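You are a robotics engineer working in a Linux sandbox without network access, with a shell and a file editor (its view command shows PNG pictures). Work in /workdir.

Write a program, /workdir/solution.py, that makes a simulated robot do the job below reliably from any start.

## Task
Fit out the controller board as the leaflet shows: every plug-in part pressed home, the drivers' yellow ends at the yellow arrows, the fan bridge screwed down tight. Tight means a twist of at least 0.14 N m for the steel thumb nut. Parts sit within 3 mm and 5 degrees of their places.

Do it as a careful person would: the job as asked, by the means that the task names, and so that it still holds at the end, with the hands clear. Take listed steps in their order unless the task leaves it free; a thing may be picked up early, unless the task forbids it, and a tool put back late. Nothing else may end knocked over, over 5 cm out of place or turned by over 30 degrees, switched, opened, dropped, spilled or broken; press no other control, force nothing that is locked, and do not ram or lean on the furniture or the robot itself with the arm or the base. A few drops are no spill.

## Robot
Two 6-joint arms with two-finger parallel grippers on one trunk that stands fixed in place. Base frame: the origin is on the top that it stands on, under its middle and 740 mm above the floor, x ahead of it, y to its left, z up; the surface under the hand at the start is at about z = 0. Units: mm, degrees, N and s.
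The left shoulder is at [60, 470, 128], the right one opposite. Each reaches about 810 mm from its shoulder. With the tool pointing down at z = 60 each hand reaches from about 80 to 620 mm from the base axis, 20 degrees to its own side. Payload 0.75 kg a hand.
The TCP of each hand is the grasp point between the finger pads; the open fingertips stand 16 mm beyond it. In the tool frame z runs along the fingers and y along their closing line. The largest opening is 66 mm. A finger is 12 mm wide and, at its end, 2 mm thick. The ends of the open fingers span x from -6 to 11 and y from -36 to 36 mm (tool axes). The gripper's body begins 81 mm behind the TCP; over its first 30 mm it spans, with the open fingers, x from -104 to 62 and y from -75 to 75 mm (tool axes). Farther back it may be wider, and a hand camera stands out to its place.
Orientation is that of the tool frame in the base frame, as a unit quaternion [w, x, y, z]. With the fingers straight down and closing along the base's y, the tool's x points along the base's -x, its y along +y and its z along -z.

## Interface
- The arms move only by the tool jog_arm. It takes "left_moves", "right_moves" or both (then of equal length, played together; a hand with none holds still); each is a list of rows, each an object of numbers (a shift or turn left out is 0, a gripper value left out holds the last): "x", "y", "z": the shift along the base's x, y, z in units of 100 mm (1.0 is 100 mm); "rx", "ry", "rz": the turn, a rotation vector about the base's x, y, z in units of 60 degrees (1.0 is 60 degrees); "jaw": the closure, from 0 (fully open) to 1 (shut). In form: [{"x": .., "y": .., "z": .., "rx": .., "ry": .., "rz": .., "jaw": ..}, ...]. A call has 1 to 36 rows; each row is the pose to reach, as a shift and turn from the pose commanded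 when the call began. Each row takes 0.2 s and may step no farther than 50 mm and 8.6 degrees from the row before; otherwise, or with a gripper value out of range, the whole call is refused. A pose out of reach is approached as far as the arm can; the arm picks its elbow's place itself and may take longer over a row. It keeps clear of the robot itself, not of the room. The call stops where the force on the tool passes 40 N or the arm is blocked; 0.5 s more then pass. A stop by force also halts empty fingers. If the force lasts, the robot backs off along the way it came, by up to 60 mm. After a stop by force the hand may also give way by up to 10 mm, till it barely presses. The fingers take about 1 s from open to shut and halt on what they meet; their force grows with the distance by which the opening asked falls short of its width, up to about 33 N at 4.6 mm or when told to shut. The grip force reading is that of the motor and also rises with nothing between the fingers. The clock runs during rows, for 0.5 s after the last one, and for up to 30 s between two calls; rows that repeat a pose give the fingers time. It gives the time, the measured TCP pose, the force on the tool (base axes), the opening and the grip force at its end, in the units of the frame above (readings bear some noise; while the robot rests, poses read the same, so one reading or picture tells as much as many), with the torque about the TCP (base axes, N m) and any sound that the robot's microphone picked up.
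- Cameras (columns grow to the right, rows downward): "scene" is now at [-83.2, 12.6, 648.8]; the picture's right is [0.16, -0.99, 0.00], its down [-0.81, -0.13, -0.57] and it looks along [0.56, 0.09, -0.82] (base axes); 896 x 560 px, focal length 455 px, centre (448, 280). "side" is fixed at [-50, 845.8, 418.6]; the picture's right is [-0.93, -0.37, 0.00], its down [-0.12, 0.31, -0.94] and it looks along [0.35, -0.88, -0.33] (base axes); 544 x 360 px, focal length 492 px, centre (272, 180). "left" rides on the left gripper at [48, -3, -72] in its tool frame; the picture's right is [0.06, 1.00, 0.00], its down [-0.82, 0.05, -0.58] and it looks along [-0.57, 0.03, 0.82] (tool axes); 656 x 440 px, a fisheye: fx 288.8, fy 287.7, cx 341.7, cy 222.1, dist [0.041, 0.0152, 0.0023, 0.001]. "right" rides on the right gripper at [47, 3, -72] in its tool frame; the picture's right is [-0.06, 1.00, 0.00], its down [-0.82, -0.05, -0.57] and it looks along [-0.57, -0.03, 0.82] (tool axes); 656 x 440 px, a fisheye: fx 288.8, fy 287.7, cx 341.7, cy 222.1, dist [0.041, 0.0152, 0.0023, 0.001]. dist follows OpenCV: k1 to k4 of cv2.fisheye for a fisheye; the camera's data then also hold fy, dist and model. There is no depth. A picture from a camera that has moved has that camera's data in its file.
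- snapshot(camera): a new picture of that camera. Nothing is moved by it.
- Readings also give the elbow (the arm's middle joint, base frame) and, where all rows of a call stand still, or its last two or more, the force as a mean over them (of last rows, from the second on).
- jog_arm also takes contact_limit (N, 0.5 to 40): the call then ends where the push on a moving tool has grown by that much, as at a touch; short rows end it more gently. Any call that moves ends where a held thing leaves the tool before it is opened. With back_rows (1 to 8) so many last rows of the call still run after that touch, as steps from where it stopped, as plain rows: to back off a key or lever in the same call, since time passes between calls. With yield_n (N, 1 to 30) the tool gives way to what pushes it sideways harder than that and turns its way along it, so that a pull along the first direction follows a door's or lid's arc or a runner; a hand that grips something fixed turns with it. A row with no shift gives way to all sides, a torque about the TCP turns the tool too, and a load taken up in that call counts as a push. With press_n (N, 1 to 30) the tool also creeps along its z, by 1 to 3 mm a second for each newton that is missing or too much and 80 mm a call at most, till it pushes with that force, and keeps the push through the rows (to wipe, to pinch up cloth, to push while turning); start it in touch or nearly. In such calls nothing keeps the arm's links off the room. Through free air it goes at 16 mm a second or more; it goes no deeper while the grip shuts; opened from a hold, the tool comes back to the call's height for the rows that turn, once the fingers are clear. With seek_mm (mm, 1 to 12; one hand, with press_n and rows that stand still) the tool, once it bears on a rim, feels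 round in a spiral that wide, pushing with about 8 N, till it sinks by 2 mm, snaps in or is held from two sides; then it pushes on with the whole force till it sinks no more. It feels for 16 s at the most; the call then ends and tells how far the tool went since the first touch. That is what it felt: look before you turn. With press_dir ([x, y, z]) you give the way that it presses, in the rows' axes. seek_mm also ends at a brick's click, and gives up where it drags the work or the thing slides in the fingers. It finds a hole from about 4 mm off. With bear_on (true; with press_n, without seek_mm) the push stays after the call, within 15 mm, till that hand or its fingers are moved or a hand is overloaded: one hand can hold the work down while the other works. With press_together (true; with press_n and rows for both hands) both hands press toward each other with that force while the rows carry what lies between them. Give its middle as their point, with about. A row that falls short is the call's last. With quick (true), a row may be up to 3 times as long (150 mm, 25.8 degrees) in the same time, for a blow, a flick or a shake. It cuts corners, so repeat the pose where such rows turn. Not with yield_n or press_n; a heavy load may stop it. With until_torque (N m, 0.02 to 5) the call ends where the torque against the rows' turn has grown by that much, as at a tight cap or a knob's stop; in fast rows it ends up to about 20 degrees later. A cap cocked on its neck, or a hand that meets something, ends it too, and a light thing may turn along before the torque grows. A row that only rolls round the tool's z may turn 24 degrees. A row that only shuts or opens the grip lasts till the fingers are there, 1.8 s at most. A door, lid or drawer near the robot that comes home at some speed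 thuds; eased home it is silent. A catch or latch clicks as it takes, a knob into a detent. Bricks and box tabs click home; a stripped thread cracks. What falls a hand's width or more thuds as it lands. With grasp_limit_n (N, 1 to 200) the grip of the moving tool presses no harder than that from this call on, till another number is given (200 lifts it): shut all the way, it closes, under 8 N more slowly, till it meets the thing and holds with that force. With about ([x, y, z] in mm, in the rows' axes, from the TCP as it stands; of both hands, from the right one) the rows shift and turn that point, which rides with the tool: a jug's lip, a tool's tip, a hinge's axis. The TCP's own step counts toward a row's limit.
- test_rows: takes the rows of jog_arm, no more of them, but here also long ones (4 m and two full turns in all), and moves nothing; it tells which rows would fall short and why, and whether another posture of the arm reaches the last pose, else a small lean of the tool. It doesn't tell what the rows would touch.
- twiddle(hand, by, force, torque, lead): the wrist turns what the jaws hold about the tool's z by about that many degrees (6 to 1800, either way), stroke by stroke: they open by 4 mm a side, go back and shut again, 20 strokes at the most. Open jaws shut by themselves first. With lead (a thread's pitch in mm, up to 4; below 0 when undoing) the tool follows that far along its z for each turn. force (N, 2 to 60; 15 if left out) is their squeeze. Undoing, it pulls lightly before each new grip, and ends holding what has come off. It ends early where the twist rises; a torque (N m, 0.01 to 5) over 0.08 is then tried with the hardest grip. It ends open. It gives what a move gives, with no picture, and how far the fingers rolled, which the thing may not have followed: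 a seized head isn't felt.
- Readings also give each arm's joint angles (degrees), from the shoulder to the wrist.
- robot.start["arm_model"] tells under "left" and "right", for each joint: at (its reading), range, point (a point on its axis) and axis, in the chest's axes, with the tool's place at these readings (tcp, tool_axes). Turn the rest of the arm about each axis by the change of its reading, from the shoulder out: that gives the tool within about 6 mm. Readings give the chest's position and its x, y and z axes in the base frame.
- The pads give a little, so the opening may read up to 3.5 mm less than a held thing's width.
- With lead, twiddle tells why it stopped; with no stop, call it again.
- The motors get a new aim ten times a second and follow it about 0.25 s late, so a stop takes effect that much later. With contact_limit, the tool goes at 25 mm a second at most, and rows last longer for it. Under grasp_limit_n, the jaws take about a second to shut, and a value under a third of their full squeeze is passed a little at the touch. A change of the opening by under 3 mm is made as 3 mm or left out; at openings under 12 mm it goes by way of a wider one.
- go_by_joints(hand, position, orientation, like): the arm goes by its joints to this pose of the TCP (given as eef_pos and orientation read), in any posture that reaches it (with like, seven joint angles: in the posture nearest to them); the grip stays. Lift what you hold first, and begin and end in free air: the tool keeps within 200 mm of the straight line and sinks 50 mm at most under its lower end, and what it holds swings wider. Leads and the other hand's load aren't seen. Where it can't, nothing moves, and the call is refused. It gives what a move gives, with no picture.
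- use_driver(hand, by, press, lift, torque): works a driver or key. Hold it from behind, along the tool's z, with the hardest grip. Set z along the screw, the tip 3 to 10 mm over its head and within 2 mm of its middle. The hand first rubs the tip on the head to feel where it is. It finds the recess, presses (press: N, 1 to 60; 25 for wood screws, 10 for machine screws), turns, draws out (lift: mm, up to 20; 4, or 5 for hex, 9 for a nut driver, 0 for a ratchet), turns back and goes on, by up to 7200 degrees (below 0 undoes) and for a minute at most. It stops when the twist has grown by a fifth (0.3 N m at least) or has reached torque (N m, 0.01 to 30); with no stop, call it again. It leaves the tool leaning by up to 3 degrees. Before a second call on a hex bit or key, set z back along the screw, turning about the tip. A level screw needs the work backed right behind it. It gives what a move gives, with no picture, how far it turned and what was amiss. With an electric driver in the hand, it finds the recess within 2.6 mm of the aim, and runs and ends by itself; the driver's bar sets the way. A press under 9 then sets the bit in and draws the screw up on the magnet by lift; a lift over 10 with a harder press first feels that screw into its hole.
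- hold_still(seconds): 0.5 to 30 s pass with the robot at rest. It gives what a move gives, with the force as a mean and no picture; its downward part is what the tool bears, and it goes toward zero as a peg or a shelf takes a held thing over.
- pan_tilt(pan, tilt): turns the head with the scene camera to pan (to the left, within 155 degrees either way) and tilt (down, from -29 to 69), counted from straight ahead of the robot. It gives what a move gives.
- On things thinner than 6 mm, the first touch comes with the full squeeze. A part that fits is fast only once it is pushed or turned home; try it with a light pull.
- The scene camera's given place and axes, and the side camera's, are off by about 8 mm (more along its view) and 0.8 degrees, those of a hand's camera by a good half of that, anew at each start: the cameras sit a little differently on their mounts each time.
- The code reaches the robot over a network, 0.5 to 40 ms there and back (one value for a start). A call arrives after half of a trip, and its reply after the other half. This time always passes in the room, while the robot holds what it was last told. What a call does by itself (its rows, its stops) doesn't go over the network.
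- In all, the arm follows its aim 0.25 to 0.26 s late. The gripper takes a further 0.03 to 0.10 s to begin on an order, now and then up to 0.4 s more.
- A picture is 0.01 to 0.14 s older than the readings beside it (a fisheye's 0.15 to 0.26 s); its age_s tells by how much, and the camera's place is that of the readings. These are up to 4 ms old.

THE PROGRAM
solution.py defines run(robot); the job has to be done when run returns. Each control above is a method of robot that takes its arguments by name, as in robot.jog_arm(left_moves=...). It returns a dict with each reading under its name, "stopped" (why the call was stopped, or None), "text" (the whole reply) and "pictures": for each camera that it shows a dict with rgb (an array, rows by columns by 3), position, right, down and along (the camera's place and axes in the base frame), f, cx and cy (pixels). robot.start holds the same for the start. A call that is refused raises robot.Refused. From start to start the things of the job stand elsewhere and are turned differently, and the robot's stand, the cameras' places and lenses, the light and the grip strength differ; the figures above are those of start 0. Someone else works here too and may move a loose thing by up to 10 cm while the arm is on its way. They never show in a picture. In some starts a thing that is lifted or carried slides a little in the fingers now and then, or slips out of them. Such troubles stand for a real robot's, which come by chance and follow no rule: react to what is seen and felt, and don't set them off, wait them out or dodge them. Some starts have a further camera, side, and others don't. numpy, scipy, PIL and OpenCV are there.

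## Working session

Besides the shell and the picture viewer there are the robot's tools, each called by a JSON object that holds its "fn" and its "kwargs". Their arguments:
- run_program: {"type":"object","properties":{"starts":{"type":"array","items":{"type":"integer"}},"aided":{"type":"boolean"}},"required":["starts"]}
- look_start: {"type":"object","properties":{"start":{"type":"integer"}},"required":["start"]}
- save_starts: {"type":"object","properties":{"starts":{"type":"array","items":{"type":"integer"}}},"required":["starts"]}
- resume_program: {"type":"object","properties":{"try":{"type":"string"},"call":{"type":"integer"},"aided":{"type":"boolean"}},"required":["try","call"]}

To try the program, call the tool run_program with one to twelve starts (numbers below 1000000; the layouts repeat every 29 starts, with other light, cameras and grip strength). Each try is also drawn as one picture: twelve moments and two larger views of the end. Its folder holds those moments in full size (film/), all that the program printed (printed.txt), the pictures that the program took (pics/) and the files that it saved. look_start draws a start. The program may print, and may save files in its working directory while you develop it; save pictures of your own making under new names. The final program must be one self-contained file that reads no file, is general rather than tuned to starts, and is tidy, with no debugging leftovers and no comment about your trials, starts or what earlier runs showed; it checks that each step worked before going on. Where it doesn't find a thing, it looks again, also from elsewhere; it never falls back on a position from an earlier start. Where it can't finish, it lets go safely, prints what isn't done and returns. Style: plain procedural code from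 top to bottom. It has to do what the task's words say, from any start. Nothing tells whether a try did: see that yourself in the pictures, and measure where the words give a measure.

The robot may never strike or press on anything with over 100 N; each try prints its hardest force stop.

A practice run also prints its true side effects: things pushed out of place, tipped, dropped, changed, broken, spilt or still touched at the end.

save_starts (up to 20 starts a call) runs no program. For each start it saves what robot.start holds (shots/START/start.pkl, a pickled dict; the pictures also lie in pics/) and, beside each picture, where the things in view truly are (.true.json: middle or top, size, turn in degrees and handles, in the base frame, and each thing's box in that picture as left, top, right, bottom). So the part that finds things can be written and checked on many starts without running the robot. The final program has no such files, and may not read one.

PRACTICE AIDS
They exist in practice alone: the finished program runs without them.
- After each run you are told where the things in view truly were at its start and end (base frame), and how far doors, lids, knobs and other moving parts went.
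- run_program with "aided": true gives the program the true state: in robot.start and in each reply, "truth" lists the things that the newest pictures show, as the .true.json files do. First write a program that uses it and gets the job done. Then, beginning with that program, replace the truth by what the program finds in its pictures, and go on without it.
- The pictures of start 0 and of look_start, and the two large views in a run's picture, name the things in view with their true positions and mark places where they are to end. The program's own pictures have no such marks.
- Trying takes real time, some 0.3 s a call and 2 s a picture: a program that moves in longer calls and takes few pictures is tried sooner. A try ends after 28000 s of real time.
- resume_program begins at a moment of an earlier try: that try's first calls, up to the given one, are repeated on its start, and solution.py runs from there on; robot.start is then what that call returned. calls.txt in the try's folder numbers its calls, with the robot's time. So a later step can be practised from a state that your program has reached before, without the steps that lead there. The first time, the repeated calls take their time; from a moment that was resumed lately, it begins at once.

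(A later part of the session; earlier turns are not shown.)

```bash
cd /workdir; cat src/h_move.py src/c_arm.py
```

```text
# ---------------------------------------------------------------- moving the arms

TIP = np.array([3.2, 0, 16.3])
ROW_MM, ROW_DEGREES, ROW_COUNT = 46, 8.2, 36


def take_reply(job, reply):
    job.reply = reply
    for arm in job.arms.values():
        readings = np.delete(reply[arm.hand + "_joint angles"], 2)
        arm.joints = joints_for(arm, read_tool(reply, arm.hand), arm.senses * readings + arm.zeros)
        arm.gap = reply[arm.hand + "_finger_gap"]
    return reply


def between(first, last, share):
    return nudged(first, share * step_between(first, last))


def play(job, arm, commands, jaw=None, **options):
    """Sends commanded poses as rows, split where they step too far. Returns the last reply."""
    poses = [arm.command]
    for command in commands:
        first = poses[-1]
        count = int(max(distance(first, command) / ROW_MM, angle_between(first, command) / ROW_DEGREES)) + 1
        poses += [between(first, command, k / count) for k in range(1, count + 1)]
    arm.jaw = arm.jaw if jaw is None else jaw
    for first in range(1, len(poses), ROW_COUNT):
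        batch = poses[first:first + ROW_COUNT]
        steps = [step_between(arm.command, command) / np.repeat([100, np.radians(60)], 3) for command in batch]
        rows = [dict(zip(("x", "y", "z", "rx", "ry", "rz"), step.tolist())) for step in steps]
        if jaw is not None:
            rows[0]["jaw"] = float(jaw)
        reply = take_reply(job, job.robot.jog_arm(**{arm.hand + "_moves": rows}, **options))
        arm.command = batch[-1]
        if reply["stopped"] or "press_n" in options:
            log(job, "stop", arm.hand, reply["stopped"], reply[arm.hand + "_contact_force"])  # dev
            rejoin(job, arm)
            return reply
    return reply


def resting_command(arm):
    """The command at which the joints have no pull to leave their places."""
    return chain(arm, arm.joints + arm.leads[:, 0])[0]


def send_joints(job, arm, aim):
    """Asks for a move by the joints. Returns the reply, or None if the robot refuses it."""
    command = chain(arm, aim)[0]
    x, y, z, w = Rotation.from_matrix(command[:3, :3]).as_quat()
    try:
        reply = job.robot.go_by_joints(hand=arm.hand, position=command[:3, 3].tolist(), orientation=[w, x, y, z],
                                       like=np.insert(arm.senses * (aim - arm.zeros), 2, 0).tolist())
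    except job.robot.Refused:
        return None
    arm.command, arm.in_step = (read_tool(reply, arm.hand), False) if reply["stopped"] else (command, True)
    return take_reply(job, reply)


def rejoin(job, arm):
    """Makes the commanded pose a known one again after a stop."""
    if not send_joints(job, arm, arm.joints + arm.leads[:, 0]):
        arm.command, arm.in_step = read_tool(job.reply, arm.hand), False


def swing(job, arm, joints, rest=True):
    """Moves by the joints, or by rows along the same way where that is refused. Returns whether it got there."""
    first = arm.joints
    sides = np.sign(joints - first) * (np.abs(joints - first) > 0.3)
    reply = send_joints(job, arm, joints + arm.leads[:, 0] + sides * arm.leads[:, 1])
    if reply is None:
        reply = drive(job, arm, np.linspace(first, joints, int(np.abs(joints - first).max() / 4) + 2)[1:])
    elif rest and not reply["stopped"]:
        reply = play(job, arm, [chain(arm, joints + arm.leads[:, 0])[0]])
        learn_leads(arm, first, joints, sides * (np.abs(joints - first) > 3), 0.2)
    if reply["stopped"]: log(job, "swing stopped", arm.hand, reply["stopped"])  # dev
    return not reply["stopped"]


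def learn_leads(arm, first, wanted, sides, noise=0.08):
    """Updates, for each joint, how far it sags and how far friction holds it back."""
    for joint, side in enumerate(sides):
        doubt = arm.lead_doubts[joint]
        doubt += np.diag([0.3, 0.1]) ** 2 * min(1, 0.01 + np.abs(wanted - first).max() / 90) * FRICTION[joint]
        if side:
            along = np.array([1, side])
            gain = doubt @ along / (along @ doubt @ along + noise ** 2)
            arm.leads[joint] += gain * np.clip(wanted[joint] - arm.joints[joint], -1, 1)
            doubt -= np.outer(gain, along @ doubt)


def drive(job, arm, path, jaw=None, holds=2, touching=False, **options):
    """Takes the joints along a path of readings, aiming each past its friction, and lets them rest at the end."""
    first = arm.joints
    aims, last, sides = [], first, np.zeros(6)
    for joints in path:
        moved = np.abs(joints - last) > 0.025
        sides, last = np.where(moved, np.sign(joints - last), sides), np.where(moved, joints, last)
        aims.append(joints + arm.leads[:, 0] + sides * arm.leads[:, 1])
    aims += aims[-1:] * holds + [path[-1] + arm.leads[:, 0]]
    reply = play(job, arm, [chain(arm, aim)[0] for aim in aims], jaw, **options)
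    if arm.in_step and holds and not touching and not reply["stopped"]:
        learn_leads(arm, first, path[-1], sides)
    return reply


def line_path(arm, joints, tool, step):
    """Joint readings that take the tool straight from where it is at joints to a pose."""
    first, path = tool_at(arm, joints), [joints]
    count = int(max(distance(first, tool) / step, angle_between(first, tool) / 7)) + 1
    for k in range(1, count + 1):
        path.append(joints_to(arm, between(first, tool, k / count), path[-1]))
    return path[1:]


def tip_miss(arm, tool):
    return carry(tool_at(arm), TIP) - carry(tool, TIP)


def settle(job, arm, tool, within, tries=4):
    """Brings the fingertips to a pose to within so many mm, by small corrections."""
    for _ in range(tries):
        open("settle.txt", "a").write("%s %d %.2f %s dq %s leads %s\n" % (arm.hand, _, norm(tip_miss(arm, tool)), tip_miss(arm, tool), joints_to(arm, tool, arm.joints) - arm.joints, arm.leads.T.ravel()))  # dev
        if norm(tip_miss(arm, tool)) < within and angle_between(tool_at(arm), tool) < 0.5 + within / 2:
            break
        drive(job, arm, line_path(arm, arm.joints, tool, 6))


def glide(job, arm, tool, step=12, **options):
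    """Takes the tool along a straight line, so many mm a row."""
    return drive(job, arm, line_path(arm, arm.joints, tool, step), **options)


def set_jaws(job, arm, opening):
    if arm.jaw != 1 - opening / FULL_GAP:
        play(job, arm, [arm.command], 1 - opening / FULL_GAP)


# ---------------------------------------------------------------- the arms: geometry and calibration

JOINT_AXES = np.array([-Z, Y, Y, -X, Y, -X])
TOOL_TURN = np.array([-Z, Y, X]).T
FULL_GAP = 66.0
# How far off may be: six joint zeros and two sags (degrees), the arm's foot and its camera's mount (mm, radians).
ERROR_SPREAD = np.array([1.0, 0.7, 0.7, 3, 3, 3, 0.5, 0.5, 8, 8, 2, 0.004, 0.004, 0.002, 3, 3, 7, 0.008, 0.008, 0.008])
FRICTION = np.array([0.2, 1.0, 0.42, 0.4, 0.28, 0.3])
MODEL_NOISE = np.array([0.7, 0.7, 0.7, 0.003, 0.003, 0.003])


def read_tool(reply, hand):
    w, x, y, z = reply[hand + "_orientation"]
    return pose(Rotation.from_quat([x, y, z, w]).as_matrix(), reply[hand + "_eef_pos"])


def read_camera(picture):
    axes = np.array([picture["right"], picture["down"], picture["along"]]).T
    return pose(Rotation.from_matrix(axes).as_matrix(), picture["position"])


def make_arm(start, hand):
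    model = start["arm_model"][hand]
    chest = pose(np.array(start["chest axes"]).T, start["chest position"])
    shoulder, elbow, wrist, tcp = carry(chest, [model["point"][1], model["point"][3], model["point"][5], model["tcp"]])
    arm = Record(hand=hand, shoulder=shoulder, links=[0, norm(elbow - shoulder), norm(wrist - elbow), 0, 0, norm(tcp - wrist)],
                 errors=np.zeros(len(ERROR_SPREAD)), doubt=np.diag(ERROR_SPREAD ** 2), sightings=[], fix=None, held=None, failures=[],
                 command=read_tool(start, hand), gap=start[hand + "_finger_gap"], jaw=0.0,
                 in_step=False, leads=np.c_[[0, -0.5, -0.4, 0, -0.1, 0], FRICTION],
                 lead_doubts=np.array([np.diag([0.5, 0.3]) ** 2 * friction for friction in FRICTION]))
    readings, ranges = np.delete(model["at"], 2), np.delete(model["range"], 2, 0)
    arm.joints = joints_for(arm, arm.command, readings)
    arm.senses = np.sign(np.sum(np.delete(model["axis"], 2, 0) @ chest[:3, :3].T * chain(arm, arm.joints)[2], 1))
    arm.zeros = arm.joints - arm.senses * readings
    arm.limits = np.sort(arm.senses[:, None] * ranges, 1) + arm.zeros[:, None]
    arm.home = np.array([15 * np.sign(shoulder[1]), -88, 85, 0, 93, 15 * np.sign(shoulder[1])])
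    arm.mount = inverse(arm.command) @ read_camera(start["pictures"][hand])
    arm.grip = inverse(arm.mount)
    return arm


def chain(arm, joints):
    """The tool's pose at these joint angles, with each joint's place and axis."""
    turn, point, points, axes = np.eye(3), arm.shoulder, [], []
    for axis, angle, link in zip(JOINT_AXES, joints, arm.links):
        points.append(point)
        axes.append(turn @ axis)
        turn = turn @ turn_about(axis, angle)
        point = point + link * turn[:, 0]
    return pose(turn @ TOOL_TURN, point), np.array(points), np.array(axes)


def joints_for(arm, tools, like):
    """The joint angles for tool poses, in the posture nearest to like; nan where it is too far."""
    _, upper, fore, _, _, hand = arm.links
    x, y, z = np.moveaxis(tools[..., :3, 3] - hand * tools[..., :3, 2] - arm.shoulder, -1, 0)
    bend = (x * x + y * y + z * z - upper ** 2 - fore ** 2) / (2 * upper * fore)
    waist, elbow = np.arctan2(y, x), np.arccos(np.where(np.abs(bend) <= 1, bend, np.nan))
    lift = -np.arctan2(z, np.hypot(x, y)) - np.arctan2(fore * np.sin(elbow), upper + fore * bend)
    across = np.stack([-np.sin(waist), np.cos(waist), 0 * waist], -1)
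    along = np.cos(lift + elbow)[..., None] * np.cross(across, Z) - np.sin(lift + elbow)[..., None] * Z
    rest = np.stack([along, across, np.cross(along, across)], -2) @ tools[..., :3, :3] @ TOOL_TURN.T
    joints = np.degrees(np.stack([-waist, lift, elbow, np.arctan2(-rest[..., 1, 0], -rest[..., 2, 0]),
                                  np.arccos(np.clip(rest[..., 0, 0], -1, 1)), np.arctan2(-rest[..., 0, 1], rest[..., 0, 2])], -1))
    flipped = wrapped(joints * [1, 1, 1, 1, -1, 1] + [0, 0, 0, 180, 0, 180])
    ways = [np.abs(posture - like)[..., 3:5].sum(-1, keepdims=True) for posture in (joints, flipped)]
    return np.where(ways[1] < ways[0], flipped, joints)


def wrapped(degrees):
    return (degrees + 180) % 360 - 180


def sags(joints):
    """How strongly gravity bends the shoulder and the elbow, roughly from 0 to 1."""
    upper, fore = np.cos(np.radians([joints[..., 1], joints[..., 1] + joints[..., 2]]))
    return np.stack([0.55 * upper + 0.45 * fore, fore], -1)


def joint_errors(arm, joints):
    return arm.errors[:6] + (arm.errors[6:8] * sags(joints)) @ np.eye(2, 6, 1)


def true_foot(arm):
    return shift(*arm.shoulder) @ nudged(np.eye(4), arm.errors[8:14]) @ shift(*-arm.shoulder)


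def true_mount(arm):
    return arm.mount @ nudged(np.eye(4), arm.errors[14:])


def model_camera(arm, joints):
    """Where the hand's camera truly is at these joint readings, and how each of the arm's errors nudges it."""
    tool, points, axes = chain(arm, joints + joint_errors(arm, joints))
    camera = true_foot(arm) @ tool @ true_mount(arm)
    by_joint = np.radians(np.c_[np.cross(axes, camera[:3, 3] - points), axes])
    by_foot = np.r_[np.eye(3, 6), np.c_[np.cross(np.eye(3), camera[:3, 3] - arm.shoulder), np.eye(3)]]
    return camera, np.r_[by_joint, by_joint[1:3] * sags(joints)[:, None], by_foot, np.kron(np.eye(2), camera[:3, :3].T)].T


def calibrate(arm, rounds):
    """Fits the arm's errors to the places at which its camera has found itself."""
    for _ in range(rounds):
        matrix, pull = np.diag(ERROR_SPREAD ** -2), -arm.errors * ERROR_SPREAD ** -2
        for sighting in arm.sightings:
            camera, moves = model_camera(arm, sighting.joints)
            miss = step_between(camera, sighting.pose)
            weighted = moves.T @ sighting.certainty / np.sqrt(1 + (miss @ sighting.certainty @ miss) / 30)
            matrix, pull = matrix + weighted @ moves, pull + weighted @ miss
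        arm.doubt = inverse(matrix)
        arm.errors = arm.errors + arm.doubt @ pull


def local_fix(arm, camera):
    """What the last picture showed the model to be off by, fading with the way from where it was taken."""
    if arm.fix is None:
        return np.zeros(6)
    return arm.fix.step * np.exp(-(distance(camera, arm.fix.camera) / 150) ** 2 - (angle_between(camera, arm.fix.camera) / 45) ** 2)


def tool_at(arm, joints=None):
    """The true pose of the tool at some joint readings, by default the present ones."""
    camera = model_camera(arm, arm.joints if joints is None else joints)[0]
    return nudged(camera, local_fix(arm, camera)) @ arm.grip


def joints_to(arm, tools, like):
    """The joint readings at which the tool truly has these poses."""
    cameras = tools @ inverse(arm.grip)
    if cameras.ndim == 2:
        cameras = nudged(cameras, -local_fix(arm, cameras))
    joints = joints_for(arm, inverse(true_foot(arm)) @ cameras @ inverse(true_mount(arm)), like)
    return joints - joint_errors(arm, joints)


def joint_room(arm, joints):
    """How many degrees are left to the nearest joint limit or to a straight elbow or wrist; below zero out of reach."""
    room = np.minimum(joints - arm.limits[:, 0] - [0, 0, 27, 0, 0, 0], arm.limits[:, 1] - joints).min(-1)
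    return np.nan_to_num(np.minimum(room, np.abs(joints[..., 4]) - 14), nan=-99)


def fingers_at(tool, gap):
    return [Record(kind="finger", shape=FINGERS[side], pose=tool @ shift(0, side * gap / 2, 0)) for side in (1, -1)]
```

```bash
cd /workdir; cat src/i_room.py src/j_travel.py
```

```text
# ---------------------------------------------------------------- the room that a hand needs and has

MAP_CORNER, MAP_SIZE = np.array([-150, -450]), (900, 1200)
MARGINS = (0.6, 1.5, 3, 12)
STRAY_HEIGHT = 22
BODY = planes_of([box((-104, 66), (-76, 76), (-200, -81), "finger"), box((-50, 50), (-50, 50), (-300, -200), "finger")])
BODY_OUTLINE = [(66, -40), (66, 40), (34, 76), (-44, 76), (-104, 52), (-104, -52), (-44, -76), (34, -76)]


def skin(solids, spacing):
    """Points on the sides of solids, in rings that lie closer where a solid is narrow."""
    points = []
    for solid in solids:
        share, length = 0, norm(solid.upper[0] - solid.lower[0])
        while share < 1:
            ring = solid.lower + share * (solid.upper - solid.lower)
            step = spacing * np.clip(norm(ring[2] - ring[0]) / 25, 0.45, 1.2)
            for a, b in zip(ring, np.roll(ring, -1, 0)):
                points += list(np.linspace(a, b, int(norm(b - a) / step) + 1, endpoint=False))
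            share += step / length
    return np.array(points)


FINGER_SKIN = skin(finger_solids(1), 4.5)
BODY_SKIN = np.r_[skin([prism(BODY_OUTLINE, (-81, -205), "finger"), box((-45, 45), (-45, 45), (-225, -300), "finger")], 20),
                  [(x, y, -81) for x in np.linspace(-84, 46, 8) for y in np.linspace(-50, 50, 6)], [(48, 0, -70)]]


def finger_points(gaps, reach=100):
    """Points on both fingers, up to reach behind the tips, in the tool's frame for each opening."""
    points = FINGER_SKIN[FINGER_SKIN[:, 2] > TIP[2] - reach] + np.multiply.outer(np.asarray(gaps) / 2, Y)[..., None, :]
    return np.concatenate([points, points * [1, -1, 1]], -2)


def carry_each(poses, points):
    return points @ np.swapaxes(poses[..., :3, :3], -1, -2) + poses[..., None, :3, 3]


def relief(things):
    """Maps of how high things stand, one mm a cell, widened by each of the margins. The widest allows for stray parts."""
    heights = np.zeros(MAP_SIZE, np.float32)
    for thing in things:
        for solid, planes in zip(thing.shape.firm, thing.shape.bulk.planes):
            corners = carry(thing.pose, np.r_[solid.lower, solid.upper])[:, :2] - MAP_CORNER
            low = np.clip(np.floor(corners.min(0)), 0, MAP_SIZE).astype(int)
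            high = np.clip(np.ceil(corners.max(0)) + 1, 0, MAP_SIZE).astype(int)
            normals = planes[:, :3] @ thing.pose[:3, :3].T
            rises = np.where(np.abs(normals[:, 2]) < 1e-4, 1e-4, normals[:, 2])
            cells = np.moveaxis(np.mgrid[low[0]:high[0], low[1]:high[1]], 0, 2) + MAP_CORNER
            levels = (planes[:, 3] + normals @ thing.pose[:3, 3] - cells @ normals[:, :2].T) / rises
            top, bottom = levels[..., rises > 0].min(2), levels[..., rises < 0].max(2)
            window = heights[low[0]:high[0], low[1]:high[1]]
            np.maximum(window, np.where(top >= bottom, top, 0), out=window)
    discs = [(np.hypot(*np.mgrid[-int(m) - 1:int(m) + 2, -int(m) - 1:int(m) + 2]) <= m + 0.45).astype(np.uint8) for m in MARGINS]
    maps = [cv2.dilate(heights, disc) for disc in discs]
    return [*maps[:-1], np.maximum(maps[-1], STRAY_HEIGHT)]


def headroom(heights, points):
    """How far the lowest of each set of points lies over a map of heights."""
    cells = np.clip(np.rint(points[..., :2] - MAP_CORNER).astype(np.int32), 0, np.array(MAP_SIZE) - 1)
    return (points[..., 2] - heights[cells[..., 0], cells[..., 1]]).min(-1)


def side_room(maps, points):
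    """The widest margin that each set of points keeps from things; below zero by as much as it sinks into them."""
    room = np.minimum(headroom(maps[0], points) - 0.7, 0)
    for margin, heights in zip(MARGINS[:3], maps):
        room = np.where(headroom(heights, points) >= 0.7, margin, room)
    return room


def hand_headroom(maps, tools, gap, carried=np.zeros((0, 3))):
    """How far a hand, and points that it carries, stay over things and a wide margin round them."""
    return headroom(maps[-1], carry_each(tools, np.r_[finger_points(gap)[::5], BODY_SKIN, carried]))


def hands_apart(tool, gap, tools, gaps, reach=45):
    """How far the fingers of hands at some poses stay from those of another hand, up to reach behind their tips."""
    relative = inverse(tool) @ tools
    rooms = []
    for points, width in ((carry_each(relative, finger_points(gaps, reach)), gap),
                          (carry_each(inverse(relative), finger_points(gap, reach)), np.reshape(gaps, (-1, 1)))):
        points[..., 1] = np.abs(points[..., 1]) - width / 2
        rooms.append(clearance(FINGERS[1].bulk, points.reshape(-1, 3)).reshape(len(tools), -1).min(1))
    return np.minimum(*rooms)


def bodies_apart(tool, tools):
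    """How far hands at some poses stay from the body of another hand, and it from theirs."""
    points = np.r_[BODY_SKIN, finger_points(30)[::9]]
    return np.minimum(*(clearance(BODY, carry_each(relative, points).reshape(-1, 3)).reshape(len(tools), -1).min(1)
                        for relative in (inverse(tool) @ tools, inverse(tools) @ tool)))


# ---------------------------------------------------------------- ways to grip a part

# The blocks by which each kind of part may be pinched, as ranges of x, y and z.
GRIP_BLOCKS = {"driver": [((-4.5, 9.4), (-6.35, 6.35), (4.05, 17)), ((-10.2, 10.2), (-7.6, 7.6), (0, 4.05))],
               "red fuse": [((-2.4, 2.4), (-9.5, 9.5), (0, 12.2))], "blue fuse": [((-2.4, 2.4), (-9.5, 9.5), (0, 12.2))],
               "relay": [((-7.6, 7.6), (-11.5, 11.5), (0, 24.8))], "memory stick": [((-4, 4), (-8.3, 8.3), (0.8, 33.8))],
               "nut": [((-9.8, 9.8), (-9.8, 9.8), (4, 13.1))], "bridge": [((-19.6, 19.6), (-19.6, 19.6), (6, 21))],
               **{name: [((-5.9, 5.9), (-width / 2, width / 2), (0, 13.9)), ((-3.2, 3.2), (0.4 - width / 2, width / 2 - 0.4), (-8.1, 0))]
                  for name, width in PLUG_WIDTHS.items()}}
# The blocks by which some may be pinched from end to end, where their sides cannot be got at.
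END_BLOCKS = {"red fuse": ((-2.3, 2.3), (-5.5, 5.5), (-6.8, 12.2)), "blue fuse": ((-2.3, 2.3), (-5.5, 5.5), (-6.8, 12.2)),
              **{name: ((-3.2, 3.2), (0.4 - width / 2, width / 2 - 0.4), (-8.1, 13.9)) for name, width in PLUG_WIDTHS.items()}}
PAD = np.array([(x, 0, TIP[2] - depth) for depth in (0, 1.4, 2.8, 4.2, 5.6) for x in TIP[0] + np.linspace(-4.5, 4.5, 10)])


def select(record, index):
    return Record(**{name: column[index] for name, column in vars(record).items()})


def room_on_part(shape, tools, widths):
    """How far the fingers stay from sinking into the part that they pinch, there and on their way in."""
    points = finger_points(widths, 22)[:, ::2] * [1.15, 1, 1] - [0.5, 0, 0]
    points = np.concatenate([points + back * Z for back in (1, -5, -11)], 1)
    return clearance(shape.bulk, carry_each(tools, points).reshape(-1, 3)).reshape(len(tools), -1).min(1)


@functools.cache
def grips_of(kind):
    """Tool poses in a part's frame at which the fingertips can pinch it, with its width there and how well it is held."""
    tools, widths, holds = [], [], []
    pinches = [(ranges, closing) for ranges in GRIP_BLOCKS[kind] for closing in (0, 1)]
    for ranges, closing in pinches + [(ranges, 2) for name, ranges in END_BLOCKS.items() if name == kind]:
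        face, across = np.array(ranges, float), np.delete(np.arange(3), closing)
        if kind == "nut":
            face[across[0]] = -2.6, 2.6
        spots = np.tile(face.mean(1), (49, 1))
        spots[:, across] = np.reshape(np.meshgrid(*np.linspace(face[across, 0] + 0.8, face[across, 1] - 0.8, 7).T), (2, -1)).T
        for angle, side in itertools.product(range(0, 360, 15), (1, -1)):
            approach = turn_about(np.eye(3)[closing], angle) @ -np.eye(3)[across[1]]
            turn = frame(approach, np.cross(side * np.eye(3)[closing], approach))
            pads = spots[:, None] + (PAD - TIP) @ turn.T
            inside = np.clip(np.minimum(pads - face[:, 0], face[:, 1] - pads)[..., across].min(2) + 0.5, 0, 1)
            tips = inside.reshape(49, 5, 10)[:, 0] * inside.reshape(49, 5, 10)[:, 2]
            lever = np.abs(tips @ (PAD[:10, 0] - TIP[0])) / (tips.sum(1) + 1e-6)
            for index in np.nonzero(tips.sum(1) > 3)[0]:
                tools.append(pose(turn, spots[index] - turn @ TIP))
                widths.append(np.ptp(face[closing]))
                holds.append(np.sqrt(inside[index].mean()) - 0.08 * lever[index] - 0.25 * (closing == 2))
    grips = Record(tools=np.array(tools), widths=np.array(widths), holds=np.array(holds))
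    grips = select(grips, in_batches(functools.partial(room_on_part, SHAPES[kind]), 200, grips.tools, grips.widths) > -0.2)
    if kind == "nut":
        turns = np.array([pose(turn_about(Z, angle)) for angle in (0, 30, 60)])
        grips = Record(tools=(turns[:, None] @ grips.tools).reshape(-1, 4, 4), widths=np.tile(grips.widths, 3), holds=np.tile(grips.holds, 3))
    return grips


@functools.cache
def rough_grips(kind):
    """Grips that meet a part aslant, so that it turns in the jaws as they shut."""
    grips = grips_of(kind)
    grips = select(grips, np.random.default_rng(6).permutation(np.nonzero(grips.holds > 0.6)[0])[:700])
    angles = np.array([-26, -14, 14, 26] * 2)
    leans = np.array([shift(*TIP) @ pose(turn_about(axis, angle)) @ shift(*-TIP) for axis, angle in zip([X] * 4 + [Z] * 4, angles)])
    grips = Record(tools=(grips.tools[:, None] @ leans).reshape(-1, 4, 4), widths=np.repeat(grips.widths, len(leans)),
                   holds=(grips.holds[:, None] - 0.15 - np.abs(angles) / 100).ravel())
    return select(grips, in_batches(functools.partial(room_on_part, SHAPES[kind]), 200, grips.tools, grips.widths + 6) > 0.2)


def turning_grips():
    """Grips with a nut's axis on the tool's axis, so that the wrist can turn it."""
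    heights = np.tile([5.0, 6.5, 8.0], 24)
    tools = [pose(turn_about(Z, 15 * (k // 3)) @ frame(-Z, X), (0, 0, height + TIP[2])) for k, height in enumerate(heights)]
    return Record(tools=np.array(tools), widths=np.full(72, 19.6), holds=1.3 - heights / 14)


# ---------------------------------------------------------------- getting from place to place

UPRIGHT_WRIST = np.array([0, 0, 0, 0, 60, 0])
DETOURS = np.array([(turn, -rise, 0, 0, 0, 0) for turn, rise in ((0, 0), (0, 5), (0, 10), (0, 18), (0, 30), (16, 12), (-16, 12))])


def obstacle(solids, place):
    return Record(kind="obstacle", pose=place, shape=Record(firm=solids, bulk=planes_of(solids)))


def ramp(xs, ys, zs, inset):
    return loft(box(xs, ys, zs, "paper").lower, box(np.add(xs, (inset, -inset)), np.add(ys, (inset, -inset)), zs, "paper").upper, "paper")


def surroundings(job, board):
    """What the hands keep away from without looking: the robot itself and all that lies beside the board's work place."""
    robot = [cylinder(0, 0, 54, (0, 30), "black"), cylinder(0, 0, 36, (0, 150), "black"),
             loft(box((-150, 32), (-28, 28), (110, 110), "black").lower, box((-150, -140), (-28, 28), (560, 560), "black").lower, "black")]
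    for arm in job.arms.values():
        robot += [cylinder(*arm.shoulder[:2], 104, (0, 25), "black"), cylinder(*arm.shoulder[:2], 60, (0, 175), "black")]
    beside = [ramp((-90, 100), (-600, -297), (0, 50), 8), ramp((-180, -60), (-600, -286), (0, 40), 10),
              box((-200, 222), (365, 600), (0, 35), "paper"), box((-60, 50), (390, 520), (0, 108), "paper")]
    return [obstacle(robot, np.eye(4)), obstacle(beside, board), obstacle(leaflet_solids(), board @ shift(192, 450, 0))]


def room_maps(job, *without):
    things = [thing for thing in job.things if not any(thing is other for other in without)]
    return relief([*job.surroundings, *things] + [job.board] * (job.board is not None))


def carried_points(arm):
    return carry(arm.held.in_hand, arm.held.shape.edges.points[::6]) if arm.held else np.zeros((0, 3))


def way_is_clear(job, arm, maps, stops):
    """Whether the hand passes over all things and by the other hand, going by its joints from stop to stop."""
    path = np.concatenate([np.linspace(a, b, int(np.abs((b - a) / [2, 2, 2, 4, 4, 8]).max()) + 2) for a, b in zip(stops, stops[1:])])
    tools = np.array([model_camera(arm, joints)[0] for joints in path]) @ arm.grip
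    other = other_arm(job, arm)
    rooms = np.minimum(hand_headroom(maps, tools, arm.gap, carried_points(arm)), bodies_apart(tool_at(other), tools) - 10)
    near = norm(tools[:, :3, 3] - tool_at(other)[:3, 3], axis=1) < 160
    if near.any():
        rooms[near] = np.minimum(rooms[near], hands_apart(tool_at(other), other.gap, tools[near], np.full(near.sum(), arm.gap), 100) - 14)
    leaving = norm(tools[:, :3, 3] - tools[0, :3, 3], axis=1) < 25
    return (rooms > np.where(leaving, min(rooms[0] - 2, 3), 3)).all()


def route(job, arm, maps, goal):
    """Stops on a clear way to these joints, or None. The shoulder lifts and turns the arm as far as is needed."""
    ends = arm.joints, goal
    detours = [[detour for detour in DETOURS if way_is_clear(job, arm, maps, [end, end + detour][::order])] for end, order in zip(ends, (1, -1))] \
        if not way_is_clear(job, arm, maps, ends) else [DETOURS[:1]] * 2
    for pair in sorted(itertools.product(*detours), key=lambda pair: np.abs(pair).sum())[:60]:
        stops = [end + detour for end, detour in zip(ends, pair) if detour.any()] + [goal]
        if way_is_clear(job, arm, maps, [arm.joints, *stops]):
            return stops


def travel(job, arm, maps, goal):
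    """Takes an arm to these joints by a clear way, sending the other one home if it is in the way."""
    stops, other = route(job, arm, maps, goal), other_arm(job, arm)
    if stops is None and not other.held and np.abs(other.joints - other.home).max() > 5:
        go_home(job, other, maps)
        stops = route(job, arm, maps, goal)
    return stops is not None and follow(job, arm, stops)


def follow(job, arm, stops):
    return all(swing(job, arm, joints, rest=joints is stops[-1]) for joints in stops)


def go_home(job, arm, maps):
    stops = route(job, arm, maps, arm.home)
    return stops is not None and follow(job, arm, stops)


def viewing_poses(arm, target, reach, headings, slopes, raised=15):
    """The tool poses at which the camera sees target from this far, raised degrees above the picture's middle.

    It looks toward each heading (degrees about z), each slope (degrees) away from straight down."""
    turns = np.array([turn_about(Z, heading) @ turn_about(Y, -slope) @ frame(-Z, Y) for heading in headings for slope in slopes])
    return np.array([pose(turn @ turn_about(X, -raised), target - reach * turn[:, 2]) for turn in turns]) @ arm.grip


def look_at(job, arm, maps, target, reach, heading, slope=20, earlier=()):
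    """A view of target from about this side, unlike some earlier ones, or None if the hand cannot get there."""
    turns, leans = np.linspace(-40, 40, 5), np.array([0, -8, 8, -16, 16, 26])
    tools = viewing_poses(arm, target, reach, heading + turns, slope + leans)
    joints = joints_to(arm, tools, UPRIGHT_WRIST)
    costs = np.add.outer(np.abs(turns), 1.5 * np.abs(leans)).ravel()
    costs[(joint_room(arm, joints) < 3) | (hand_headroom(maps, tools, arm.gap, carried_points(arm)) < 8)] = np.inf
    for view in earlier:
        costs[norm(unit((tools @ arm.mount)[:, :3, 3] - target) - unit(view.pose[:3, 3] - target), axis=1) < 0.25] = np.inf
    for index in np.argsort(costs)[:3]:
        if costs[index] < np.inf and travel(job, arm, maps, joints[index]):
            return look(job, arm)
```

```bash
cd /workdir; cat src/l_plan.py; cat src/k_survey.py src/o_run.py
```

```text
# ---------------------------------------------------------------- planning how a part gets to its place

HALF_TURN = pose(turn_about(Z, 180))
STANDOFF = 50


def opening_for(widths, spare):
    return np.maximum(widths + spare, 12.5)


def slants(tools):
    return np.degrees(np.arccos(np.clip(-tools[..., 2, 2], -1, 1)))


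def reach_room(arm, tools):
    """The least room of the joints at these poses, a little back from them and a little over them."""
    stations = np.array([tools, tools @ shift(0, 0, -STANDOFF), shift(0, 0, 30) @ tools])
    return joint_room(arm, joints_to(arm, stations, UPRIGHT_WRIST)).min(0)


def finger_room(maps, tools, gaps):
    """The margin that the fingers keep from things at these poses and on their way in."""
    points = finger_points(gaps)
    return np.minimum(side_room(maps, carry_each(tools, points)), side_room(maps, carry_each(tools @ shift(0, 0, -9), points[:, ::3])))


def body_headroom(maps, tools):
    """How far the hand's body stays over things at these poses, and over a wide margin round them on its way there."""
    return np.minimum(headroom(maps[2], carry_each(tools, BODY_SKIN)),
                      headroom(maps[-1], carry_each(tools @ shift(0, 0, -STANDOFF), BODY_SKIN)) - 4)


def usable_grips(arm, maps, places, grips, steepest):
    """The grips that a hand can take or leave among the things, with how far it may open there and what each is worth."""
    tools = places @ grips.tools
    grips = Record(**{**vars(grips), "at": tools, "room": reach_room(arm, tools)})
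    grips = select(grips, (slants(tools) < steepest) & (grips.room > 2))
    grips = select(grips, in_batches(functools.partial(body_headroom, maps), 200, grips.at) > 4)
    rooms = [in_batches(functools.partial(finger_room, maps), 100, grips.at, opening_for(grips.widths, spare) if spare else grips.widths)
             for spare in (0, 3.4, 6, 9)]
    rooms = np.minimum.accumulate(rooms)[1:]
    margins = np.minimum(rooms, np.array([[1.4], [2.7], [4.2]])) + np.array([[0], [0.01], [0.02]])
    grips.margins = margins.max(0)
    grips.openings = opening_for(grips.widths, np.array([3.4, 6, 9])[margins.argmax(0)])
    grips.worths = grips.holds + 0.3 * np.sqrt(np.abs(grips.margins) / 3) * np.where(grips.margins > 0, 1, -2) \
        - 0.003 * slants(grips.at) - 0.3 * np.maximum(0, 1 - grips.room / 12)
    for tool in arm.failures:
        grips.worths -= 0.25 * (norm(grips.at[:, :3, 3] - tool[:3, 3], axis=1) < 7) * (np.sum(grips.at[:, :3, :3] * tool[:3, :3], (1, 2)) > 2.8)
    return select(grips, np.argsort(-grips.worths)[:np.sum(grips.margins > -1)])


def fitting_grips(job, maps, kind, goals):
    """The grips with which the left hand can bring a part home, each with the pose that the part then has."""
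    grips = turning_grips() if kind == "nut" else grips_of(kind)
    grips = select(grips, (slants(grips.tools) < 31) & (grips.holds > 0.55))
    goals = goals[::4] if kind == "nut" else goals
    grips = Record(**{name: np.concatenate([column] * len(goals)) for name, column in vars(grips).items()},
                   goals=np.repeat(goals, len(grips.tools), 0))
    grips = usable_grips(job.arms["left"], maps, grips.goals, grips, 32)
    tips = carry_each(grips.tools, TIP[None])[:, 0]
    across = np.abs(grips.tools[:, 1 if kind in ("driver", "bridge") else 0, 1]) < 0.5
    grips.worths += - 0.012 * slants(grips.tools) - 0.1 * np.maximum(0, 3 - tips[:, 2])
    if kind == "nut":
        grips.worths += 0.003 * np.minimum(grips.room, 60)
    else:
        grips.worths -= 0.2 * across + 0.03 * norm(tips[:, :2] - (kind == "driver") * np.array([2, 0]), axis=1)
    return select(grips, np.argsort(-grips.worths)[:np.sum(grips.margins > 0)])


def direct_plan(job, maps, thing, finals):
    """The best grip with which the left hand takes a part as it lies and brings it home, or None."""
    finals = Record(**vars(finals), index=np.arange(len(finals.worths)))
    picks = usable_grips(job.arms["left"], maps, thing.pose, finals, 55)
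    if len(picks.worths):
        totals = picks.worths + finals.worths[picks.index]
        best = totals.argmax()
        return Record(worth=totals[best], arm=job.arms["left"], pick=select(picks, best), aside=False)


@functools.cache
def meeting_poses():
    turns = Rotation.random(2500, np.random.default_rng(5)).as_matrix()
    places = [(x, y, z) for x, y in ((210, -10), (280, -10)) for z in (115, 150, 190)]
    return np.array([pose(turn, place) for place in places for turn in turns])


def meeting_places(job, maps, giver, taker):
    """The best poses of a part at which the right hand, with one grip, can pass it to the left one, with another."""
    places, costs = meeting_poses(), meeting_poses()[:, 2, 3] * 0.003
    for arm, grip in ((job.arms["right"], giver), (job.arms["left"], taker)):
        tools = places @ grip
        keep = (tools[:, 2, 2] < 0.3) & (tools[:, 1, 2] * np.sign(arm.shoulder[1]) < 0.3)
        places, costs, tools = places[keep], costs[keep], tools[keep]
        room = reach_room(arm, tools)
        costs = costs + 0.03 * np.maximum(0, 30 - room) + 0.3 * (tools @ arm.mount)[:, 2, 2]
        places, costs = places[room > 8], costs[room > 8]
    clear = np.min([in_batches(lambda tools: hand_headroom(maps, tools, 30), 300, places @ grip @ shift(0, 0, back))
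                    for grip in (giver, taker) for back in (0, -STANDOFF)], 0)
    return places[np.argsort(costs + 9 * (clear < 15))[:min(4, np.sum(clear >= 15))]]


def takers_for(giver, width, finals):
    """The final grips that leave room for the fingers of another grip, each worth less the nearer it comes to them."""
    finals = select(finals, finals.tools[:, :3, 2] @ giver[:3, 2] < 0.3)
    if len(finals.worths):
        apart = np.minimum(*(hands_apart(giver, width, finals.tools, gaps) for gaps in (finals.widths, opening_for(finals.widths, 6))))
        finals.worths = finals.worths - 0.2 * np.maximum(0, 3.5 - apart)
        finals = select(finals, apart > 0.8)
    if len(finals.worths):
        apart = bodies_apart(giver, finals.tools)
        finals.worths = finals.worths - 0.015 * np.maximum(0, 32 - apart)
        finals = select(finals, np.argsort(-finals.worths + 9 * (apart < 16))[:np.sum(apart >= 16)])
    return finals


def distinct(grips, count):
    return select(grips, np.sort(np.unique(grips.tools.round(1), axis=0, return_index=True)[1])[:count])


def handover_plan(job, maps, thing, finals):
    """The best grip for the right hand to take a part with, so that the left one can take it over; or None."""
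    picks = usable_grips(job.arms["right"], maps, thing.pose, grips_of(thing.kind), 50)
    finals, pairs = distinct(finals, 160), []
    for index in range(min(len(picks.worths), 500)):
        pick, leading = select(picks, index), max((pair[0] for pair in pairs), default=-9)
        takers = takers_for(pick.tools, pick.widths, select(finals, pick.worths + finals.worths > leading - 0.03))
        if len(takers.worths):
            pairs.append((pick.worths + takers.worths[0], pick, takers.tools[0]))
    for worth, pick, taker in sorted(pairs, key=lambda pair: -pair[0])[:12]:
        if len(meeting_places(job, maps, pick.tools, taker)):
            return Record(worth=worth - 0.35, arm=job.arms["right"], pick=pick, aside=False)


def moving_plan(job, maps, thing):
    """The best grip of either hand for carrying a part to a free spot, or None."""
    plans = []
    for arm, (grips, spare) in itertools.product(job.arms.values(), ((grips_of(thing.kind), 0), (rough_grips(thing.kind), 5.9))):
        picks = usable_grips(arm, maps, thing.pose, grips, 55)
        picks = select(picks, picks.openings > picks.widths + spare)
        if len(picks.worths):
            plans.append(Record(worth=picks.worths[0], arm=arm, pick=select(picks, 0), aside=True))
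    return max(plans, key=lambda plan: plan.worth, default=None)


def resting_places(job, arm, maps):
    """Poses in which the part in a hand can be laid on a free spot that both hands reach, the best first."""
    held, spots = arm.held, np.array([(x, y, 0) for x in range(100, 380, 12) for y in range(-80, 130, 12)], float)
    taken = (maps[0] > 0.5).astype(np.uint8)
    room = cv2.distanceTransform(1 - taken, cv2.DIST_L2, 5)[tuple((spots[:, :2] - MAP_CORNER).astype(int).T)]
    far = np.max([norm(spots - one.shoulder * [1, 1, 0], axis=1) for one in job.arms.values()], 0)
    costs = 0.04 * np.maximum(0, 42 - room) + 0.012 * np.maximum(0, far - 510) + 0.02 * np.maximum(0, 175 - norm(spots, axis=1))
    order = np.argsort(costs + 9 * (room < held.shape.radius + 4))[:12]
    flats = FLAT_TURNS[4:5] if held.kind == "bridge" else FLAT_TURNS
    turns = np.array([turn_about(Z, yaw) @ flat for flat in flats for yaw in range(0, 360, 30)])
    lifts = -lowest_points(held.kind, turns, np.zeros((len(turns), 3)))
    places = np.array([pose(turn, spot + lift * Z - turn @ held.shape.middle) for spot in spots[order] for turn, lift in zip(turns, lifts)])
    tools = places @ inverse(held.in_hand)
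    sunk = np.maximum(0, 0.5 - carry_each(tools, finger_points(held.width + 8, 50))[..., 2].min(1))
    costs = np.repeat(costs[order], len(turns)) + 0.004 * slants(tools) + 0.3 * sunk + 0.02 * np.maximum(0, 20 - reach_room(arm, tools)) \
        + 0.1 * np.tile(lifts, len(order)) / held.shape.radius + (0.3 if "fuse" in held.kind else -0.6) * (places[:, 2, 2] > 0.9)
    places[:, 2, 3] += sunk
    tools[:, 2, 3] += sunk
    fit = (reach_room(arm, tools) > 2) & (sunk < 5) & (body_headroom(maps, tools) > 6)
    fit &= headroom(maps[2], carry_each(tools, finger_points(held.width + 10)[::3])) > -0.5
    return places[fit][np.argsort(costs[fit])[:5]]


# ---------------------------------------------------------------- surveying the work place

# Where each hand looks in the survey, from the board's middle, and toward which heading.
SURVEY = {"left": [(0, 0, 0), (140, 170, 50), (20, 190, 100), (-130, 130, 60), (-30, 120, -130), (-150, -20, -170),
                   (-40, -120, -100), (110, -70, -50), (150, 60, 10), (10, 20, -90)],
          "right": [(0, -150, 90), (-140, -170, 160), (-30, -130, 170), (130, -180, 50), (120, -210, -10), (-100, -200, -60),
                    (10, -190, 10)]}


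def glance(job):
    """The board's place as the head's camera shows it. The arms are lifted aside first."""
    for arm in job.arms.values():
        follow(job, arm, [arm.home])
    take_reply(job, job.robot.pan_tilt(pan=22, tilt=58))
    take_reply(job, job.robot.hold_still(seconds=0.5))
    picture = job.robot.snapshot(camera="scene")["pictures"]["scene"]
    return place_of_board([make_view(picture, read_camera(picture))])


def survey(job, arm, place, turn):
    """Views of the mat from high above, each turned by so many degrees from its usual heading."""
    maps = relief([*job.surroundings, obstacle([box((-300, 230), (-320, 400), (0, 70), "mat")], place),
                   obstacle(leaflet_solids(), place @ shift(185, 0, 0))])
    views = [look_at(job, arm, maps, carry(place, (x, y, 0)), 230, heading + turn) for x, y, heading in SURVEY[arm.hand]]
    go_home(job, arm, maps)
    return [view for view in views if view and view.marks_met[0] > 0.6 * view.marks_met[1]]


def first_survey(job):
    """Calibrates both arms and finds the board. Returns the views."""
    place, views = glance(job), []
    job.surroundings = surroundings(job, place)
    for arm in job.arms.values():
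        own = survey(job, arm, place, 0)
        find_fingers(arm, own[-5:])
        views += own
        job.board = best_fit([make_thing("board", place_of_board(views))], views, [], ON_THE_MAT)
    job.surroundings = surroundings(job, job.board.pose)
    return views


def take_stock(job, views):
    """Makes the list of things anew: the fitted parts, and the fixtures and loose parts that the views show."""
    job.things = job.fitted + find_fixtures(job, views)
    wanted = [kind for kind, _ in job.tasks]
    for thing in job.fitted:
        wanted.remove(thing.kind)
    job.things += find_parts(job, views, wanted)
    log(job, "stock", [(thing.kind, round(getattr(thing, "trust", 0), 2), check(job, thing)) for thing in job.things if thing.kind in PART_SOLIDS])  # dev


# ---------------------------------------------------------------- the job

def task_list(board):
    """The leaflet's steps in order: each part's kind and the poses that it may end in."""
    tasks = [("driver", [board @ shift(x, y, SOCKET_TOP)]) for x, y in DRIVER_SOCKETS]
    for kind in ("blue fuse", "red fuse", "relay", "memory stick", "green plug", "orange plug", "black plug"):
        goal = board @ shift(*SOCKETS[kind], SOCKET_TOP)
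        tasks.append((kind, [goal] if kind == "memory stick" else [goal, goal @ HALF_TURN]))
    bridge = board @ shift(POSTS[0][0], 0, POST_TOP)
    tasks.append(("bridge", [bridge, bridge @ HALF_TURN]))
    return tasks + [("nut", [board @ pose(turn_about(Z, turn), (x, y, SEAT_HEIGHT)) for turn in range(0, 360, 30)]) for x, y in POSTS]


def loose(job, kind):
    """The parts of a kind that are not fitted yet: first those that stand upright and have given no trouble."""
    things = [thing for thing in job.things if thing.kind == kind and not any(thing is other for other in job.fitted)]
    return sorted(things, key=lambda thing: 3 * sum(norm(centre_of(thing) - spot) < 12 for spot in job.troubles)
                  - thing.pose[2, 2] - getattr(thing, "trust", 1))


def look_again(job):
    job.surveys += 1
    turn = 25 * job.surveys % 90 - 40
    take_stock(job, [view for arm in job.arms.values() for view in survey(job, arm, job.board.pose, turn)])


def best_plan(job, thing, goals):
    """How to take a part: straight to its place, by way of the right hand, or first to a free spot. None if there is no way."""
    maps = room_maps(job, thing)
    finals = fitting_grips(job, maps, thing.kind, goals)
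    plan = direct_plan(job, maps, thing, finals)
    if (plan is None or plan.worth < 2) and thing.kind != "bridge":
        plan = max(filter(None, [plan, handover_plan(job, maps, thing, finals)]), key=lambda plan: plan.worth, default=None)
    if plan is None or (plan.worth < 1.1 and not any(norm(centre_of(thing) - spot) < 12 for spot in job.free_spots)):
        plan = moving_plan(job, maps, thing) or plan
    return plan


def fetch(job, kind, goals):
    """One step toward having a part of this kind in the left hand, held so that it can be put home."""
    right = job.arms["right"]
    if right.held:
        if not hand_over(job, fitting_grips(job, room_maps(job), kind, goals)):
            log(job, "handover failed")  # dev
            put_away(job, right)
        return
    if job.lost_at is not None:
        point, job.lost_at = job.lost_at, None
        search_near(job, kind, point)
    if not loose(job, kind):
        look_again(job)
        return
    thing = inspect(job, loose(job, kind)[0])
    if thing is None:
        return
    plan = best_plan(job, thing, goals)
    if plan is None:
        log(job, "no plan")  # dev
        checkpoint(job, "no plan", thing=thing)  # dev
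        job.troubles.append(centre_of(thing))
        return
    log(job, "plan", plan.arm.hand, "aside" * plan.aside, "worth %.2f hold %.2f margin %.1f slant %.0f width %.1f" % (plan.worth, plan.pick.holds, plan.pick.margins, slants(plan.pick.at), plan.pick.widths), "up", thing.pose[2, :3])  # dev
    if not take_up(job, plan.arm, thing, plan.pick):
        log(job, "take failed")  # dev
        job.troubles.append(centre_of(thing))
        plan.arm.failures.append(plan.pick.at)
    elif plan.aside:
        put_away(job, plan.arm)


def is_home(job, thing, goals, checks):
    """Turns a nut tight, or looks whether a part is home, pressing it first if it was not at earlier checks. Returns it if all is well."""
    if thing.kind == "nut":
        return thing if tighten(job, goals[0]) else None
    felt = press_home(job, thing, nearest_goal(thing, goals)) if checks and thing.kind != "bridge" else 0
    found = inspect(job, thing, 0.01 if abs(felt) < 2 else 0.05)
    if found is None:
        return None
    aside, up, turn = misfit(found, goals)
    log(job, "SEAT", thing.kind, "felt %.1f aside %.1f up %.1f turn %.1f" % (felt, aside, up, turn), check(job, found, True))  # dev
    return found if aside < 2 and up < 0.45 + 0.12 * checks and turn < 2.5 + 0.5 * checks else None


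def do_task(job, kind, goals):
    """Works on one step of the leaflet till it is done. Returns whether it is."""
    left, checks = job.arms["left"], 0
    for _ in range(20):
        placed = [thing for thing in loose(job, kind) if np.all(np.less(misfit(thing, goals), (3, 8, 10)))]
        if left.held:
            checks = 0
            if not put_in_place(job, goals):
                log(job, "put failed")  # dev
                put_away(job, left)
        elif placed and checks < 5:
            thing = is_home(job, placed[0], goals, checks)
            checks += 1
            if thing:
                job.fitted.append(thing)
                return True
        else:
            fetch(job, kind, goals)
    return False


def begin(robot):
    return Record(robot=robot, arms={hand: make_arm(robot.start, hand) for hand in ("left", "right")}, reply=robot.start, grid=None,
                  board=None, surroundings=[], things=[], fitted=[], tasks=[], troubles=[], free_spots=[], surveys=0, lost_at=None)


def stand_down(job):
    """Lays down what the hands still hold and takes them clear of the work."""
    for arm in job.arms.values():
        if arm.held:
            put_away(job, arm)
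    for arm in job.arms.values():
        if not go_home(job, arm, room_maps(job)):
            withdraw(job, arm, Z)
            go_home(job, arm, room_maps(job))


def run(robot):
    job = begin(robot)
    try:
        views = first_survey(job)
        job.tasks = task_list(job.board.pose)
        take_stock(job, views)
        del views
        for kind, goals in job.tasks:
            if not do_task(job, kind, goals):
                break
    except (robot.Refused, ArithmeticError, LookupError, TypeError, ValueError, cv2.error) as trouble:
        print("Had to stop:", trouble)
    stand_down(job)
    undone = [kind for kind, _ in job.tasks[len(job.fitted):]] if job.tasks else ["all"]
    print("Not done: " + ", ".join(undone) if undone else "The board is fitted out.")
```

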